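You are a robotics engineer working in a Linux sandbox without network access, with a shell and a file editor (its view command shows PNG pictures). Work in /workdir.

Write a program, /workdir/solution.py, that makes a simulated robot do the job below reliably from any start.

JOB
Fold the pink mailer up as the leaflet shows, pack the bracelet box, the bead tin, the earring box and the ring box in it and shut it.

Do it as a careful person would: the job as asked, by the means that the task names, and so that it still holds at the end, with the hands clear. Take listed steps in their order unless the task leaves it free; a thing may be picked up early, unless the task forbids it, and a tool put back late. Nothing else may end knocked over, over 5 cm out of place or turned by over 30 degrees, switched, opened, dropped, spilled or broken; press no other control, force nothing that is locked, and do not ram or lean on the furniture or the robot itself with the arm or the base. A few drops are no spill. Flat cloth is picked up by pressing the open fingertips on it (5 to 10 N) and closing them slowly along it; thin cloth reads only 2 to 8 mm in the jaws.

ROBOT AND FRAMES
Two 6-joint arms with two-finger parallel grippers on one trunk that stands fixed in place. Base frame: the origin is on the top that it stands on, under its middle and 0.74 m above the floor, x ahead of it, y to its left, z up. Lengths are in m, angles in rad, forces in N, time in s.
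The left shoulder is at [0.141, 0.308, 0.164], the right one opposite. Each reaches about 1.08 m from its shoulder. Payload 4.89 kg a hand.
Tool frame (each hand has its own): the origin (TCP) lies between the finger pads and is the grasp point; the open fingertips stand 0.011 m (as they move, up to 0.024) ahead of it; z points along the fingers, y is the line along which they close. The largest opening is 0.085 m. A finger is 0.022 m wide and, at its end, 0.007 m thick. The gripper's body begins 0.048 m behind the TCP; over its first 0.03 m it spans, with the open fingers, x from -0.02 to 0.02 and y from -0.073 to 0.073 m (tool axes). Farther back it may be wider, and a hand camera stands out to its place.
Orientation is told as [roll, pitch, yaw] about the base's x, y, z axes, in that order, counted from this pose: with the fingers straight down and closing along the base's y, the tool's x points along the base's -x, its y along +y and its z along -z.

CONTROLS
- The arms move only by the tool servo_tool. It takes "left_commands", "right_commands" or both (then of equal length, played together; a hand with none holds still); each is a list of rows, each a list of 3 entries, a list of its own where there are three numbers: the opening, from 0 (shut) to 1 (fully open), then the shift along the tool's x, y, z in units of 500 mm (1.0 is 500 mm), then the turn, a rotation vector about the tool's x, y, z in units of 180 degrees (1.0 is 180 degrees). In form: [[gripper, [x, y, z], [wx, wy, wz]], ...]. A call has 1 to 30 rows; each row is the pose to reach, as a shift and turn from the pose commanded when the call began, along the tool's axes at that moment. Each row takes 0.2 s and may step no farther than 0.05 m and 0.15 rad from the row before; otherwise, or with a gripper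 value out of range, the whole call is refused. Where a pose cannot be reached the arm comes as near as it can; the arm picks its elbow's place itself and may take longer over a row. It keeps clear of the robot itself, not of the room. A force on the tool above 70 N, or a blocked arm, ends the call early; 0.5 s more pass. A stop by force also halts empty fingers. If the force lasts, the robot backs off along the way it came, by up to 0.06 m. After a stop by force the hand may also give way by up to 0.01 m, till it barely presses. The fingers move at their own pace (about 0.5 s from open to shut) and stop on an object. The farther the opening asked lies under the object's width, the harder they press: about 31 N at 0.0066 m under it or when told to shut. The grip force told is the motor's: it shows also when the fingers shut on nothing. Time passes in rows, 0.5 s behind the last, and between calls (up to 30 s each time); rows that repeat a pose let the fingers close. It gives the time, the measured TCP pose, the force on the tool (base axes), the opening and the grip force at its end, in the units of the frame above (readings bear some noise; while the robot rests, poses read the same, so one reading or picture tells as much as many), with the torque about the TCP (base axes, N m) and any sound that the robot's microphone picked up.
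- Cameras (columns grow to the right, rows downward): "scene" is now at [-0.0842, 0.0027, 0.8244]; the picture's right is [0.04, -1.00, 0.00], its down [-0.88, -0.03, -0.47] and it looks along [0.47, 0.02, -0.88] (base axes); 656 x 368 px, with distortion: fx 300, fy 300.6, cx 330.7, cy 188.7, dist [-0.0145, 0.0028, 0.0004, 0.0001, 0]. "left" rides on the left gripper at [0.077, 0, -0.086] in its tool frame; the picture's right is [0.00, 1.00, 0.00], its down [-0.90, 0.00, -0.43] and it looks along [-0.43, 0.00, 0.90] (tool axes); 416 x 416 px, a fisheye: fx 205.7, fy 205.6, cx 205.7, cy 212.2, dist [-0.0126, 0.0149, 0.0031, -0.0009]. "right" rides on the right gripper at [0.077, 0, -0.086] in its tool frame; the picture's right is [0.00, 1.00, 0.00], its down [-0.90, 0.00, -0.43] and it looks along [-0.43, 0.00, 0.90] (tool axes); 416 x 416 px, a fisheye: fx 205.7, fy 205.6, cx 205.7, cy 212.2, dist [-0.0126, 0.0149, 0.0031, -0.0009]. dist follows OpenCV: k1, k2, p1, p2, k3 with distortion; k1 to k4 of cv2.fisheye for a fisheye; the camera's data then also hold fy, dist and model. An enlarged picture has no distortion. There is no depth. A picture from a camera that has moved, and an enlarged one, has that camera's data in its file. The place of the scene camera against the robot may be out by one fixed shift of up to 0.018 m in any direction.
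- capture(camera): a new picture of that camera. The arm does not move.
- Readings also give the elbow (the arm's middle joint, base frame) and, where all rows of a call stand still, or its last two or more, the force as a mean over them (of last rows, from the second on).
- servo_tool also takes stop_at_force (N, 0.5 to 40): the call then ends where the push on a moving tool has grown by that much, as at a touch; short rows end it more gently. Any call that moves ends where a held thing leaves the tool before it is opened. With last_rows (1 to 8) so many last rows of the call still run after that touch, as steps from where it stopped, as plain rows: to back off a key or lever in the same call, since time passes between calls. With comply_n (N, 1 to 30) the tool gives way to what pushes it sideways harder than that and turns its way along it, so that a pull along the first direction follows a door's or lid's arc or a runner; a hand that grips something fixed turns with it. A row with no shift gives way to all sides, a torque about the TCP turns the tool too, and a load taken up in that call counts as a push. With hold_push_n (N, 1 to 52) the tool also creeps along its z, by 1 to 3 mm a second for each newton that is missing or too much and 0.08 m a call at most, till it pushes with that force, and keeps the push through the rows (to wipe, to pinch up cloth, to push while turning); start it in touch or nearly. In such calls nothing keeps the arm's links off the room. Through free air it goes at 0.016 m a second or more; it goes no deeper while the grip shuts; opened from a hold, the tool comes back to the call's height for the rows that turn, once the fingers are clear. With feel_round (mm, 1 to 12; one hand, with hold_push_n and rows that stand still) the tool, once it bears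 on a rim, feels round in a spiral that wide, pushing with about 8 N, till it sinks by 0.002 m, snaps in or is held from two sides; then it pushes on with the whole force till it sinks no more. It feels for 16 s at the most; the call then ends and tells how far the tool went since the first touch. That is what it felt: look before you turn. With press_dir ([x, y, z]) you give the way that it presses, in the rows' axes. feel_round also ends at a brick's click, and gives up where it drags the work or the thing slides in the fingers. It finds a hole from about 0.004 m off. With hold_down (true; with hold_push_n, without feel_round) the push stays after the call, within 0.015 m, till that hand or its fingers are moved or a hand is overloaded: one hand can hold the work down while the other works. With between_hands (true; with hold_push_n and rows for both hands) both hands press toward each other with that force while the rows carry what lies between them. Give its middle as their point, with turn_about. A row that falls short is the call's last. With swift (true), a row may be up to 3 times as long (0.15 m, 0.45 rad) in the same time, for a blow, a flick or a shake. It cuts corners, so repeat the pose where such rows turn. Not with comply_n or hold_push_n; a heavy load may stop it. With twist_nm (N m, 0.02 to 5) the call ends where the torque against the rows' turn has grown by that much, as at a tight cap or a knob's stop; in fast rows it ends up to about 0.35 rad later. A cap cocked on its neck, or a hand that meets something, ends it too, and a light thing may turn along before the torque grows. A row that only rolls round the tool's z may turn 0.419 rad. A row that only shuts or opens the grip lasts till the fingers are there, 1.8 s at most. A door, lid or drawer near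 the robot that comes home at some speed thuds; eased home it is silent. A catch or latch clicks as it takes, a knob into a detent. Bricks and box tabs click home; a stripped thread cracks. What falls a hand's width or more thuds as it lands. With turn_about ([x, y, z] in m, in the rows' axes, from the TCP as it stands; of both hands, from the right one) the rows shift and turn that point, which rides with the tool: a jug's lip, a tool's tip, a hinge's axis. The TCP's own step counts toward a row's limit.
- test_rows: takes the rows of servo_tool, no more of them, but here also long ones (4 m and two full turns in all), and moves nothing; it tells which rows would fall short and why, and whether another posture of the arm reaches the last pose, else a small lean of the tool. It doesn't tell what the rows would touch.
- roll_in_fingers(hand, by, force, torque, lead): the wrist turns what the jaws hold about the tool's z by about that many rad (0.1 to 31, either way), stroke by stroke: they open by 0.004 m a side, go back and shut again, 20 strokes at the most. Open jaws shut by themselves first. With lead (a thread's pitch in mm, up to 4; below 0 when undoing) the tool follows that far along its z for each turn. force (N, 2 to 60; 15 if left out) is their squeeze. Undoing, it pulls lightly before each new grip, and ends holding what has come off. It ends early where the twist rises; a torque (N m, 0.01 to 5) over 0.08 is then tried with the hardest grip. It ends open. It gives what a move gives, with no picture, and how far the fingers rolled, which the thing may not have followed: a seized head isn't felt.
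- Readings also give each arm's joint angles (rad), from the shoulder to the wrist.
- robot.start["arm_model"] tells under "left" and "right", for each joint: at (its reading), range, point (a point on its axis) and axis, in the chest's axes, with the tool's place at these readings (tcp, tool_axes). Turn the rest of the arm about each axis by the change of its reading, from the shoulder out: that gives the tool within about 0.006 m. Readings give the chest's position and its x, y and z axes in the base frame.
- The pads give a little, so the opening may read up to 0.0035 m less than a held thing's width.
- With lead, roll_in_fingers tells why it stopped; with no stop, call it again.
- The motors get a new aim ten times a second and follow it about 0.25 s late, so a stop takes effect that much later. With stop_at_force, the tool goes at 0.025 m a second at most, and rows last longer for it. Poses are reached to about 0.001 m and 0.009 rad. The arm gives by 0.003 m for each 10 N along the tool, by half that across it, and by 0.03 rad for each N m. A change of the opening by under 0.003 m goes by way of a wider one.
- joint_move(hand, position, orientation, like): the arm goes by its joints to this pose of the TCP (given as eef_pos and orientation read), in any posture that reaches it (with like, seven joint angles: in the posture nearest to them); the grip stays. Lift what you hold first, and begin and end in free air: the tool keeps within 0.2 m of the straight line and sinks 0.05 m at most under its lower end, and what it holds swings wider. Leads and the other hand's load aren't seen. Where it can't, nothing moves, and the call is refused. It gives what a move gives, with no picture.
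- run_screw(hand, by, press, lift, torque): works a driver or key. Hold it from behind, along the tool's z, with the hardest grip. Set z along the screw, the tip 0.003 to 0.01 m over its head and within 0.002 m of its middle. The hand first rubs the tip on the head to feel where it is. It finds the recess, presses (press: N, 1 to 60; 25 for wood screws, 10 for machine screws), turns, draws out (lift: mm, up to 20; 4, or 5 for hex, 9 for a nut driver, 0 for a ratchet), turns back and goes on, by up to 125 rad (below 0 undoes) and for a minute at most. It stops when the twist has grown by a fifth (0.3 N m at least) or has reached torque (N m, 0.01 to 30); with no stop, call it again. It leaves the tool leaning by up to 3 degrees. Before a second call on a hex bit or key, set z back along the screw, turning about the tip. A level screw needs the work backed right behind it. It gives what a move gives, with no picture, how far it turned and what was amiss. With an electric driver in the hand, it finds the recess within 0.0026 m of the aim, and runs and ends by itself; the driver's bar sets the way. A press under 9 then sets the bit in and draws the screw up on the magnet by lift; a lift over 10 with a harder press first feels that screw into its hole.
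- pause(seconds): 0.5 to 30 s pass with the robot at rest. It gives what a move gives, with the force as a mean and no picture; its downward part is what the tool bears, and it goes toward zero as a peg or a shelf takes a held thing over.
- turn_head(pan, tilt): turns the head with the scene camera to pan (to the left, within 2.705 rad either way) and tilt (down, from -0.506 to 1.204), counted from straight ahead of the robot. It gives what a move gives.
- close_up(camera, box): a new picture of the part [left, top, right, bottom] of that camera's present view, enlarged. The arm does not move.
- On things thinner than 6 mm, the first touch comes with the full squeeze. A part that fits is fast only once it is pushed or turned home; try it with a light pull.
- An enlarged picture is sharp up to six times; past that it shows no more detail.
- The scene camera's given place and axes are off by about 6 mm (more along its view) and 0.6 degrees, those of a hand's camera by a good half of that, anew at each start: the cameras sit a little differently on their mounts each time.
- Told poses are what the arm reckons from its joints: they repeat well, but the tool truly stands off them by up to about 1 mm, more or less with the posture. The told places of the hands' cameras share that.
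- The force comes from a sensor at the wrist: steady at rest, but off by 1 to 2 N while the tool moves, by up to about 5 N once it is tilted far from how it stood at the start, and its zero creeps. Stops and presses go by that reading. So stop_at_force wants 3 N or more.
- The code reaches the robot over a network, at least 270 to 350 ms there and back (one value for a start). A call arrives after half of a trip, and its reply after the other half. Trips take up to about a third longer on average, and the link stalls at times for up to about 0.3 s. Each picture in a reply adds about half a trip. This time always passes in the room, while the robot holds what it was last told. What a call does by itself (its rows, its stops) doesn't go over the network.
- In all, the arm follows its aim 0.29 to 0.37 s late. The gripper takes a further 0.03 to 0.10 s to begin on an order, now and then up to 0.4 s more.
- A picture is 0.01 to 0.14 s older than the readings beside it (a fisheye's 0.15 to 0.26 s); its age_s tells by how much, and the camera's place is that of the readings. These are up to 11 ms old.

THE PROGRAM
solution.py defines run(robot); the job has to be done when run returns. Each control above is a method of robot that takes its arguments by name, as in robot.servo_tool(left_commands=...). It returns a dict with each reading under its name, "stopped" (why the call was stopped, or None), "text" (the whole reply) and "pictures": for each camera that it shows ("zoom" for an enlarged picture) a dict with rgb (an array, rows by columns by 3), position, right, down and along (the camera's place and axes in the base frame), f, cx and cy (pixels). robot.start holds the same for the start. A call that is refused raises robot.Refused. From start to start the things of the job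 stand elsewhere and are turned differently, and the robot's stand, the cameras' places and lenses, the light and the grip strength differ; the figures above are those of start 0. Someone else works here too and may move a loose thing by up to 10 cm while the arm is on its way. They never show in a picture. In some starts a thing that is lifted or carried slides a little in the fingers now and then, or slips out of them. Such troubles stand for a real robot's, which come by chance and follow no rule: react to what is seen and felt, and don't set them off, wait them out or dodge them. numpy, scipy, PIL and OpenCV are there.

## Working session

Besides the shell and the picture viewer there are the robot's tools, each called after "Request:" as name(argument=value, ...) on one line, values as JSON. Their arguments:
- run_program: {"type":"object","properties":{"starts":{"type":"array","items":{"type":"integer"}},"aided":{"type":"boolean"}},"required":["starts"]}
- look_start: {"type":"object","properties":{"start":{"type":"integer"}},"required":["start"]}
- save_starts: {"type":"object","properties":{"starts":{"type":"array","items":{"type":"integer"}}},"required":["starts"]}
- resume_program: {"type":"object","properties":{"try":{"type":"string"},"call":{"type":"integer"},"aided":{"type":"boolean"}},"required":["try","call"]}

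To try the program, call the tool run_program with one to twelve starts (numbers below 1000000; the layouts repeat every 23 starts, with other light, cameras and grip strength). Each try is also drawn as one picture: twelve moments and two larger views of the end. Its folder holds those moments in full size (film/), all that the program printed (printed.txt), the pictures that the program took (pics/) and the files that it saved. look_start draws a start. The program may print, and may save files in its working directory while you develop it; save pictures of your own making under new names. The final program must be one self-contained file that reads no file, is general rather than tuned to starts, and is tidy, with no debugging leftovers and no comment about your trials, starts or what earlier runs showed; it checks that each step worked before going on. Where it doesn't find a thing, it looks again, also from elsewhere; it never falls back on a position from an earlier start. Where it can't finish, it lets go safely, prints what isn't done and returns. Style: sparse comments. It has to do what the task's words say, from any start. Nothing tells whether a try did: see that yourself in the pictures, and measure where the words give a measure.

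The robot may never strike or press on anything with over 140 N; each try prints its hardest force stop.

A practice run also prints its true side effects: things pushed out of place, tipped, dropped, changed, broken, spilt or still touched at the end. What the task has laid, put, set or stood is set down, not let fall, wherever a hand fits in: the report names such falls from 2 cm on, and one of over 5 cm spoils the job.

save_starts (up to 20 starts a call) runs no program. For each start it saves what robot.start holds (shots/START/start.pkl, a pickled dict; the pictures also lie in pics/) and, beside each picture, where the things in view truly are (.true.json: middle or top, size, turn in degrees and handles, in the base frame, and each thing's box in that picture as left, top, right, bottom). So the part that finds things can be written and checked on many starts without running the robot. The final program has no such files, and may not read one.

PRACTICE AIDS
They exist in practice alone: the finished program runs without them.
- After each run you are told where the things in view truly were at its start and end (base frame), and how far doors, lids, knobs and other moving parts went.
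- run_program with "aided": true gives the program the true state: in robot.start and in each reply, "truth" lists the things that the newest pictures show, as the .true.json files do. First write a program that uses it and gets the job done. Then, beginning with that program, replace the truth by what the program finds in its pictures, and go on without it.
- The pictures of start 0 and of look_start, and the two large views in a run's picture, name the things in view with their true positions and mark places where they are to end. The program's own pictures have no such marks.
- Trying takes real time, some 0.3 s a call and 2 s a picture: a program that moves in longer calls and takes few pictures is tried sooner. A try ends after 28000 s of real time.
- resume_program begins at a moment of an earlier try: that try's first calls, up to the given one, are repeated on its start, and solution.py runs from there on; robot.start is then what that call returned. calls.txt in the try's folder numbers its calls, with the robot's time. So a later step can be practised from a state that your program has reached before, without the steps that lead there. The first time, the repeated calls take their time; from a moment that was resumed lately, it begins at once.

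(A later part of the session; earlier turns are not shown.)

```bash
cd /workdir; ls; wc -l src/*.py dev/*.py
```

```text
bak
dev
log.txt
m1.png
m2.png
pics
runs
shots
solution.py
src
start0
states.json
states.pkl
   264 src/a_geometry.py
    69 src/b_mailer.py
   148 src/c_motion.py
   355 src/d_steps.py
   207 src/e_plan.py
   297 src/f_vision.py
   199 src/g_eyes.py
   282 src/h_job.py
    43 dev/base0.py
    74 dev/bot0.py
    81 dev/bot1.py
    34 dev/cal.py
    34 dev/cam.py
    34 dev/clear.py
    17 dev/col.py
     5 dev/d1.py
     7 dev/d2.py
     9 dev/dbg.py
    17 dev/diag.py
    23 dev/e.py
    35 dev/e1.py
    35 dev/e12.py
    15 dev/e2.py
    23 dev/e3.py
    12 dev/e4.py
    13 dev/e5.py
     9 dev/f2.py
    37 dev/f3.py
    58 dev/fm.py
     9 dev/ik.py
    86 dev/kin.py
    22 dev/l1.py
    11 dev/l2.py
     8 dev/l3.py
    15 dev/loc.py
    16 dev/lrun.py
    47 dev/lt.py
    81 dev/o1.py
    21 dev/ops.py
     6 dev/p2.py
     8 dev/p3.py
    10 dev/p4.py
     9 dev/p5.py
    13 dev/p6.py
    33 dev/plan.py
     6 dev/r1.py
    56 dev/r2.py
    11 dev/r3.py
     9 dev/r4.py
   228 dev/sim.py
   215 dev/sim_tabs.py
    33 dev/t1.py
    45 dev/t2.py
    15 dev/t3.py
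     4 dev/v.py
    11 dev/v1.py
    10 dev/v2.py
    19 dev/v3.py
    22 dev/vt.py
    14 dev/why.py
    14 dev/world.py
    75 dev/x.py
    65 dev/x_old.py
  3683 total
```

```bash
cd /workdir; cat src/a_geometry.py src/b_mailer.py
```

```text
"""Folds the pink mailer, packs the four things in it and shuts it. Lengths are in mm, angles in degrees."""
import collections
import contextlib
import functools
import itertools

import cv2
import numpy as np
from scipy import ndimage, sparse
from scipy.spatial import ConvexHull, cKDTree
from scipy.spatial.transform import Rotation

HANDS = ('left', 'right')
OTHER = {'left': 'right', 'right': 'left'}
X, Y, Z = np.eye(3)
DOWN = np.diag([-1., 1., -1.])
FLIP_Y = np.array([1., -1., 1.])


class Failed(Exception):
    """A step cannot be done."""


def sin(a):
    return np.sin(np.radians(a))


def cos(a):
    return np.cos(np.radians(a))


def atan2(y, x):
    return np.degrees(np.arctan2(y, x))


def wrap(a, period=360):
    return (a + period / 2) % period - period / 2


def about(axis, a):
    """Rotations by the angles a about the x, y or z axis."""
    i, j = (axis + 1) % 3, (axis + 2) % 3
    R = np.zeros(np.shape(a) + (3, 3))
    R[..., axis, axis] = 1
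    R[..., i, i] = R[..., j, j] = cos(a)
    R[..., j, i] = sin(a)
    R[..., i, j] = -sin(a)
    return R


def rx(a):
    return about(0, a)


def ry(a):
    return about(1, a)


def rz(a):
    return about(2, a)


def rotvec(R):
    return cv2.Rodrigues(np.ascontiguousarray(R))[0].ravel()


def tool(camera, lean=0, toward=0):
    """Fingers down, the camera toward one azimuth and the wrist leaning toward another."""
    return rz(toward) @ ry(lean) @ rz(camera - toward + 180) @ DOWN


def tip_ahead(opening):
    return np.sqrt(57.15 ** 2 - (opening / 2 - 6) ** 2) - 32.83


class Pose:
    """A hand's fingertips, axes and opening."""

    def __init__(self, tip, R, opening=0):
        self.tip, self.R, self.opening = np.asarray(tip, float), R, opening

    @property
    def tcp(self):
        return self.tip - tip_ahead(self.opening) * self.R[:, 2]

    def shifted(self, x=0, y=0, z=0):
        return Pose(self.tip + (x, y, z), self.R, self.opening)

    def at(self, z):
        return self.shifted(z=z - self.tip[2])

    def back(self, by):
        return self.shifted(*(-by * self.R[:, 2]))

    def opened(self, opening):
        return Pose(self.tip, self.R, opening)

    def mirrored(self, sx=1, sy=1):
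        s = np.array([sx, sy, 1.])
        return Pose(self.tip * s, s[:, None] * self.R * (1, sx * sy, 1), self.opening)

    def placed(self, place):
        """From the frame that lies at place (x, y, yaw) to the frame around it."""
        R = rz(place[2])
        return Pose(R @ self.tip + (place[0], place[1], 0), R @ self.R, self.opening)

    def turned(self, R, point):
        return Pose(point + R @ (self.tip - point), R @ self.R, self.opening)

    def seen_from(self, place):
        return self.shifted(-place[0], -place[1]).placed((0, 0, -place[2]))

    def toward(self, other, u):
        turn = cv2.Rodrigues(u * rotvec(self.R.T @ other.R))[0]
        return Pose(self.tip + u * (other.tip - self.tip), self.R @ turn,
                    self.opening + u * (other.opening - self.opening))


def to_base(points, place):
    return np.asarray(points, float) @ rz(place[2]).T + (place[0], place[1], 0)


def to_local(points, place):
    return (np.asarray(points, float) - (place[0], place[1], 0)) @ rz(place[2])


def line(a, b, spacing):
    a, b = np.asarray(a, float), np.asarray(b, float)
    return np.linspace(a, b, int(np.ceil(np.linalg.norm(b - a) / spacing)) + 1)


def in_steps(poses, step, turn=8):
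    """The poses after the first, with more between them."""
    out = []
    for a, b in zip(poses, poses[1:]):
        angle = np.degrees(np.linalg.norm(rotvec(a.R.T @ b.R)))
        way = max(np.linalg.norm(b.tip - a.tip), np.linalg.norm(b.tcp - a.tcp) * min(1, step / 40))
        n = int(np.ceil(max(way / step, angle / turn, abs(b.opening - a.opening) / min(30, 1.5 * step), 0.5) - 1e-6))
        out += [a.toward(b, i / n) for i in range(1, n + 1)]
    return out


# The arms. The left one mirrors the right.

ARM_BASE = np.array([60., -420., 164.])
TOOL_ZERO = np.array([[-1., 0, 0], [0, 0, 1], [0, 1, 0]])
JOINT_MIN = np.array([-170, -95, 2, -66, 15, -175])
JOINT_MAX = np.array([170, 112, 164, 273, 165, 175])


def links(hand, q):
    """Points along the arm and the axes of its links, for rows of joint angles."""
    R1 = rz(q[:, 0])
    upper, lower = (R1 @ ry(q[:, 1]))[..., 2], (R1 @ ry(q[:, 1] + q[:, 2]))[..., 2]
    R4 = R1 @ ry(q[:, 1] + q[:, 2] - q[:, 3])
    R = R4 @ rx(-q[:, 4]) @ ry(q[:, 5]) @ TOOL_ZERO
    side, cross = R1[..., 1], R4[..., 0]
    shoulder = ARM_BASE + 138 * side
    elbow = ARM_BASE + 7 * side + 425 * upper
    forearm = elbow + 392 * lower
    wrist = forearm + 127 * side + 100 * cross
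    parts = [shoulder, elbow, forearm, wrist, side, upper, lower, cross]
    if hand == 'left':
        return [p * FLIP_Y for p in parts] + [FLIP_Y[:, None] * R * FLIP_Y]
    return parts + [R]


def forward(hand, q, opening):
    parts = links(hand, q)
    return [Pose(wrist + (242 + tip_ahead(w)) * R[:, 2], R, w)
            for wrist, R, w in zip(parts[3], parts[-1], np.broadcast_to(opening, len(q)))]


def inverse(hand, tcp, R):
    """Rows of joint angles with the elbow up; nan where a pose is out of reach."""
    if hand == 'left':
        tcp, R = tcp * FLIP_Y, FLIP_Y[:, None] * R * FLIP_Y
    w = tcp - 242 * R[..., 2] - ARM_BASE
    with np.errstate(invalid='ignore'):
        out = np.sqrt(w[:, 0] ** 2 + w[:, 1] ** 2 - 134 ** 2)
        q1 = wrap(atan2(w[:, 1], w[:, 0]) - atan2(134, out))
        R = rz(-q1) @ R
        q5 = np.degrees(np.arccos(np.clip(R[:, 1, 2], -1, 1)))
        pitch = atan2(-R[:, 0, 2], -R[:, 2, 2])
        a, b = out - 100 * cos(pitch), w[:, 2] + 100 * sin(pitch)
        q3 = np.degrees(np.arccos((a * a + b * b - 425 ** 2 - 392 ** 2) / (2 * 425 * 392)))
    q2 = atan2(a, b) - atan2(392 * sin(q3), 425 + 392 * cos(q3))
    E = rx(q5) @ ry(-pitch) @ R @ TOOL_ZERO.T
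    return np.stack([q1, q2, q3, q2 + q3 - pitch, q5, atan2(E[:, 0, 2], E[:, 0, 0])], -1)


def joints(hand, poses):
    return inverse(hand, np.array([p.tcp for p in poses]), np.array([p.R for p in poses]))


# Balls that fill an arm: (place along the link, radius).
SHOULDER = [(-60, 62), (-20, 62), (20, 62)]
UPPER_ARM = [(s, 52) for s in range(70, 400, 50)]
ELBOW = [(20, 57), (80, 57), (140, 57)]
FOREARM = [(s, 41) for s in range(60, 380, 40)]
WRIST_1 = [(s, 42) for s in (-20, 15, 50, 85, 120)]
WRIST_2 = [(-122, 42), (-78, 42), (-38, 42)]
BARREL = [(s, 41) for s in (-20, 10, 45, 80, 110, 135)]
MOUNTS = [((-38, 0, -96), 22), ((80, 0, -96), 22), ((52, 0, -110), 12), ((0, 20, -65), 22), ((0, -20, -65), 22)]
FINGER = [(4, 8, 11), (5, 24, 12), (16, 46, 17)]
ARM_BALLS = SHOULDER + UPPER_ARM + ELBOW + FOREARM + WRIST_1 + WRIST_2 + BARREL
RADII = np.array([b[-1] for b in ARM_BALLS + MOUNTS] + 2 * [18] + 2 * [f[-1] for f in FINGER], float)
INBOARD = len(SHOULDER + UPPER_ARM)
OUTBOARD = len(SHOULDER + UPPER_ARM + ELBOW + FOREARM + WRIST_1)
LINKS = len(ARM_BALLS) - len(BARREL)
GRIPPER = len(ARM_BALLS) - 3
FINGERS = len(RADII) - 2 * len(FINGER)


def balls(hand, q, opening):
    shoulder, elbow, forearm, wrist, side, upper, lower, cross, R = links(hand, q)
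    w = np.broadcast_to(opening, len(q))[:, None]
    along, across = R[..., 2], R[..., 1]
    tcp = wrist + 242 * along
    out = [start + s * way for group, start, way in (
        (SHOULDER, shoulder, side), (UPPER_ARM, shoulder, upper), (ELBOW, elbow, side), (FOREARM, elbow, lower),
        (WRIST_1, forearm, side), (WRIST_2, wrist, cross), (BARREL, wrist, along)) for s, _ in group]
    out += [tcp + R @ np.array(p, float) for p, _ in MOUNTS]
    out += [tcp + s * (45 + 0.15 * w) * across - 55 * along for s in (1, -1)]
    out += [tcp + s * (w / 2 + y) * across + (tip_ahead(w) - z) * along for s in (1, -1) for y, z, _ in FINGER]
    return np.stack(out, 1)


def gaps(a, radii_a, b, radii_b):
    """For each row, the least gap between two sets of balls."""
    a, b = np.float32(a), np.float32(b)
    square = (a * a).sum(-1)[..., :, None] + (b * b).sum(-1)[..., None, :] - 2 * a @ np.swapaxes(b, -1, -2)
    return (np.sqrt(np.abs(square)) - np.float32(radii_a[:, None] + radii_b)).min((-1, -2))


class Cloud:
    """Points to keep clear of. A grid tells which of them is the nearest."""

    def __init__(self, points, cell=12):
        self.points, self.cell, self.low = points, cell, points.min(0) - 90
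        owner = np.full(np.int_((points.max(0) + 90 - self.low) / cell), -1, np.int32)
        owner[tuple(np.int_((points - self.low) / cell).T)] = np.arange(len(points))
        self.nearest = owner[tuple(ndimage.distance_transform_edt(owner < 0, return_distances=False, return_indices=True))]

    def room(self, B, radii=RADII):
        """For each row of balls, the least gap to the points."""
        cells = np.nan_to_num((B - self.low) / self.cell).astype(int)
        away = B - self.points[self.nearest.ravel()[np.ravel_multi_index(np.moveaxis(cells, -1, 0), self.nearest.shape, 'clip')]]
        return (np.sqrt(np.einsum('...i,...i', away, away)) - radii).min(-1)


def grid(*ranges):
    return np.stack(np.meshgrid(*ranges, indexing='ij'), -1).reshape(-1, len(ranges))


POST = [(line((0, 0, 10), (0, 0, 40), 15), 47), (line((-50, 0, 80), (50, 0, 80), 20), 28),
        (line((20, 0, 100), (-130, 0, 800), 25), 26), (line((-100, 0, 820), (-84, 0, 824), 20), 55)]
POST_BALLS = np.vstack([p for p, _ in POST])
POST_RADII = np.concatenate([np.full(len(p), r, float) for p, r in POST])
ROUND = (rz(np.arange(120) * 137.5) @ ry(np.degrees(np.arccos(np.linspace(-1, 1, 120)))))[..., 2]
POST_SKIN = Cloud((POST_BALLS[:, None] + POST_RADII[:, None, None] * ROUND).reshape(-1, 3), 6)
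PEDESTAL = {hand: line((60, y, 20), (60, y, 184), 45) for hand, y in zip(HANDS, (420, -420))}
PEDESTAL_RADII = np.array([75., 62, 62, 62, 62])
WORKSPACE = np.array([[-400, -820], [750, 820]])


# The mailer, in its own frame: x to its right, y toward the lid.

def rectangle(x0, x1, y0, y1):
    return [(x0, y0), (x1, y0), (x1, y1), (x0, y1)]


def level(outline, z):
    return np.column_stack([outline, np.full(len(outline), z)])


def dense(outline, spacing=5):
    outline = np.array(outline, float)
    return np.vstack([line(a, b, spacing)[:-1] for a, b in zip(outline, np.roll(outline, -1, 0))])


def cut_blank():
    """name: (parent, outline, a point of the crease, its direction), parents first."""
    ear = [(83.5, 57.4), (131, 57.6), (135, 62), (135, 100), (110, 114), (83.5, 116.5)]
    wing = [(78, 120), (88, 122), (97, 127), (108, 136), (120, 149), (131, 167), (131, 204.5), (78, 223)]
    tuck = [(-73, 227.6), (73, 227.6), (73, 268), (68, 279), (57, 284.6), (-57, 284.6), (-68, 279), (-73, 268)]
    notch = [(10.5 * cos(a), 10.5 * sin(a) - 117.7) for a in range(0, 181, 30)]
    front = [(-83.5, -56), (83.5, -56), (83.5, -117.7)] + notch + [(-83.5, -117.7)]
    panels = {'base': (None, rectangle(-85.8, 85.8, -56, 56), (0, 0), X),
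              'front': ('base', front, (0, -56), -X),
              'back': ('base', rectangle(-83.5, 83.5, 56, 118), (0, 56), X),
              'lid': ('back', rectangle(-78, 78, 118, 227.6), (0, 118), X),
              'tuck': ('lid', tuck, (0, 227.6), X)}
    for s in (1, -1):
        for name, parent, outline, x in (
                ('front ear', 'front', [(x, -y) for x, y in ear], 83.5), ('back ear', 'back', ear, 83.5),
                ('wing', 'lid', wing, 78), ('outer', 'base', rectangle(85.8, 147.8, -56.6, 56.6), 85.8),
                ('top', ('outer', s), rectangle(147.8, 152.8, -54.5, 54.5), 147.8),
                ('inner', ('top', s), [(152.8, -54.5), (213.7, -52), (213.7, 52), (152.8, 54.5)], 152.8)):
            panels[name, s] = (parent, [(s * x, y) for x, y in outline], (s * x, 0), -s * Y)
    return panels


PANELS = cut_blank()


def panel_frames(angles):
    frames = {None: (np.eye(3), Z * 0.9)}
    for name, (parent, _, point, axis) in PANELS.items():
        R, t = frames[parent]
        turn = cv2.Rodrigues(np.radians(angles.get(name, 0)) * axis)[0]
        point = np.append(point, 0)
        frames[name] = (R @ turn, t + R @ (point - turn @ point))
    return frames


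def outlines(angles):
    frames = panel_frames(angles)
    return {name: np.array(PANELS[name][1]) @ frames[name][0][:, :2].T + frames[name][1] for name in PANELS}


def filled(outline, spacing=14):
    outline = np.array(outline, np.float32)
    inner = grid(*map(np.arange, outline.min(0), outline.max(0), (spacing, spacing)))
    return np.vstack([dense(outline, spacing)] + [p for p in inner if cv2.pointPolygonTest(outline, tuple(map(float, p)), True) > 4])


PANEL_POINTS = {name: filled(panel[1]) for name, panel in PANELS.items()}


def surface(angles):
    frames = panel_frames(angles)
    return np.vstack([points @ frames[name][0][:, :2].T + frames[name][1] for name, points in PANEL_POINTS.items()])
```

```bash
cd /workdir; cat src/c_motion.py
```

```text
# Moving the arms.

def own_room(hand, q, B):
    """For each row, the room to spare against the joints' ends, the arm itself, the post and the table."""
    outer, radii = B[:, OUTBOARD - 5:], RADII[OUTBOARD - 5:]
    room = np.min([
        10 * np.minimum(q - JOINT_MIN, JOINT_MAX - q).min(1),
        gaps(outer, radii, B[:, :INBOARD], RADII[:INBOARD]) - 30,
        gaps(outer, radii, PEDESTAL[hand], PEDESTAL_RADII) - 28,
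        gaps(outer, radii, PEDESTAL[OTHER[hand]], PEDESTAL_RADII) - 34,
        POST_SKIN.room(B) - 16,
        (np.minimum(B[..., :2] - WORKSPACE[0], WORKSPACE[1] - B[..., :2]) - RADII[:, None]).min((1, 2)),
        (B[:, :GRIPPER, 2] - RADII[:GRIPPER]).min(1) - 40], 0)
    return np.nan_to_num(room, nan=-999)


def room_between(A, B):
    """Arm against arm; two grippers may come closer than the links."""
    inner, outer = np.s_[..., :GRIPPER, :], np.s_[..., GRIPPER:, :]
    return np.minimum.reduce([gaps(A[inner], RADII[:GRIPPER], B, RADII) - 32,
                              gaps(A[outer], RADII[GRIPPER:], B[inner], RADII[:GRIPPER]) - 32,
                              gaps(A[outer], RADII[GRIPPER:], B[outer], RADII[GRIPPER:]) - 4])


def joint_line(a, b):
    return np.linspace(a, b, int(np.ceil(np.abs((b - a) * (2, 2, 2, 1, 1, 0.7)).max() / 4)) + 2)


class Arms:
    def __init__(self, robot):
        self.robot, self.reply = robot, robot.start
        self.aim = {hand: self.pose(hand) for hand in HANDS}
        self.load, self.random = None, np.random.default_rng(0)

    def call(self, control, **arguments):
        reply = getattr(self.robot, control)(**arguments)
        if 'left_eef_pos' in reply:
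            self.reply = reply
        return reply

    def pose(self, hand):
        R = Rotation.from_euler('xyz', self.reply[hand + '_orientation']).as_matrix() @ DOWN
        opening = np.clip(1000 * self.reply[hand + '_grip_width'], 0, 85)
        return Pose(1000 * np.array(self.reply[hand + '_eef_pos']) + tip_ahead(opening) * R[:, 2], R, opening)

    def force(self, hand):
        return np.array(self.reply[hand + '_wrist_force'])

    def balls(self, hand):
        return balls(hand, joints(hand, [self.aim[hand]]), self.aim[hand].opening)

    def play(self, paths, **options):
        """Plays rows of poses for one hand or both. Returns what the microphone and the stops told."""
        count = max(map(len, paths.values()))
        paths = {hand: path + path[-1:] * (count - len(path)) for hand, path in paths.items()}
        text, done = '', 0
        while done < count:
            rows, first = {hand: [] for hand in paths}, done
            for i in range(first, min(count, first + 30)):
                turns = {hand: rotvec(self.aim[hand].R.T @ path[i].R) for hand, path in paths.items()}
                if max(map(np.linalg.norm, turns.values())) > 2.4:
                    break
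                for hand, path in paths.items():
                    shift = self.aim[hand].R.T @ (path[i].tcp - self.aim[hand].tcp) / 500
                    grip = float(np.clip(path[i].opening / 85, 0, 1))
                    rows[hand].append([grip, shift.tolist(), (turns[hand] / np.pi).tolist()])
                done = i + 1
            reply = self.call('servo_tool', **{hand + '_commands': r for hand, r in rows.items()}, **options)
            text += reply['text']
            for hand, path in paths.items():
                self.aim[hand] = path[done - 1]
            if reply['stopped'] or 'out of reach' in reply['text']:
                meant = dict(self.aim)
                for hand in HANDS if reply['stopped'] else paths:
                    now, opening = self.pose(hand), self.aim[hand].opening
                    self.aim[hand] = Pose(now.tcp + tip_ahead(opening) * now.R[:, 2], now.R, opening)
                if 'left the tool' in reply['text']:
                    first += int(reply['stopped'].split()[3]) - 1
                    rest = {hand: paths[hand][first:] if hand in paths else [meant[hand]] for hand in HANDS}
                    return text + self.play({hand: in_steps([self.aim[hand]] + rest[hand], 48, 8.5) for hand in HANDS})
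                if reply['stopped'] and 'stop_at_force' in options:
                    break
                raise Failed('a move fell short: %s' % (reply['stopped'] or 'out of reach'))
        return text

    def move(self, hand, poses, step=40, turn=8, **options):
        return self.play({hand: in_steps([self.aim[hand]] + list(poses), step, turn)}, **options)

    def route(self, hand, goal, obstacles, other):
        """Joint angles of a free way to the goal, or None."""
        def plain_room(B, q):
            """Each ball's room, and in the last column that of the whole arm against the robot."""
            return np.column_stack([obstacles.room(B[..., None, :], RADII[:, None]) - (30 if self.load and self.load[0] == hand else 16),
                                    np.minimum(own_room(hand, q, B), room_between(B, other) - 6)])

        def room(q):
            """What the ends lack in room is forgiven only near them."""
            B = balls(hand, q, opening)
            away = np.linalg.norm(B[:, None] - ends, axis=-1)
            away = np.concatenate([away, away.max(-1, keepdims=True)], -1)
            return (plain_room(B, q) + np.maximum(lack - 0.15 * np.maximum(away - 25, 0), 0).max(1)).min(1)

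        def free(a, b):
            return room(joint_line(a, b)).min() > 0

        def length(*q):
            return sum(np.linalg.norm((b - a) * (1, 1, 1, 0.6, 0.6, 0.35)) for a, b in zip(q, q[1:]))

        start = self.aim[hand]
        opening = max(start.opening, goal.opening)
        a, b = joints(hand, [start, goal])
        ends = balls(hand, np.array([a, b]), opening)
        lack = 4 - plain_room(ends, np.array([a, b]))
        if lack[1].max() > 45:
            return None
        if free(a, b):
            return [a, b]
        above = [joints(hand, [p.at(max(z, p.tip[2])) for z in (150, 220, 300)] + [p.back(70), p.back(160)])
                 for p in (start, goal)]
        middle = np.vstack(above + [(a + b) / 2])
        middle = middle[np.isfinite(middle).all(1)]
        for spread in (0, 12, 25, 40):
            picks = middle[self.random.integers(len(middle), size=60)]
            vias = picks + spread * self.random.normal(size=picks.shape) if spread else middle
            vias = vias[room(vias) > 0]
            firsts, lasts = [v for v in vias if free(a, v)], [v for v in vias if free(v, b)]
            ways = sorted(([a, u, v, b] for u in firsts for v in lasts), key=lambda way: length(*way))
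            for way in ways[:60]:
                if free(way[1], way[2]):
                    return way
        return None

    def rows_along(self, hand, way, opening):
        q = np.vstack([np.linspace(a, b, int(np.abs(b - a).max() * 2) + 2) for a, b in zip(way, way[1:])])
        poses = forward(hand, q, np.linspace(self.aim[hand].opening, opening, len(q)))
        rows = [self.aim[hand]]
        for before, pose in zip(poses, poses[1:]):
            if np.linalg.norm(pose.tcp - rows[-1].tcp) > 48 or np.linalg.norm(rotvec(rows[-1].R.T @ pose.R)) > 0.147:
                rows.append(before)
        return rows[1:] + poses[-1:]

    def travel(self, hand, goal, obstacles):
        way = self.route(hand, goal, obstacles, self.balls(OTHER[hand]))
        if way is not None:
            self.play({hand: self.rows_along(hand, way, goal.opening)})
        return way is not None
```

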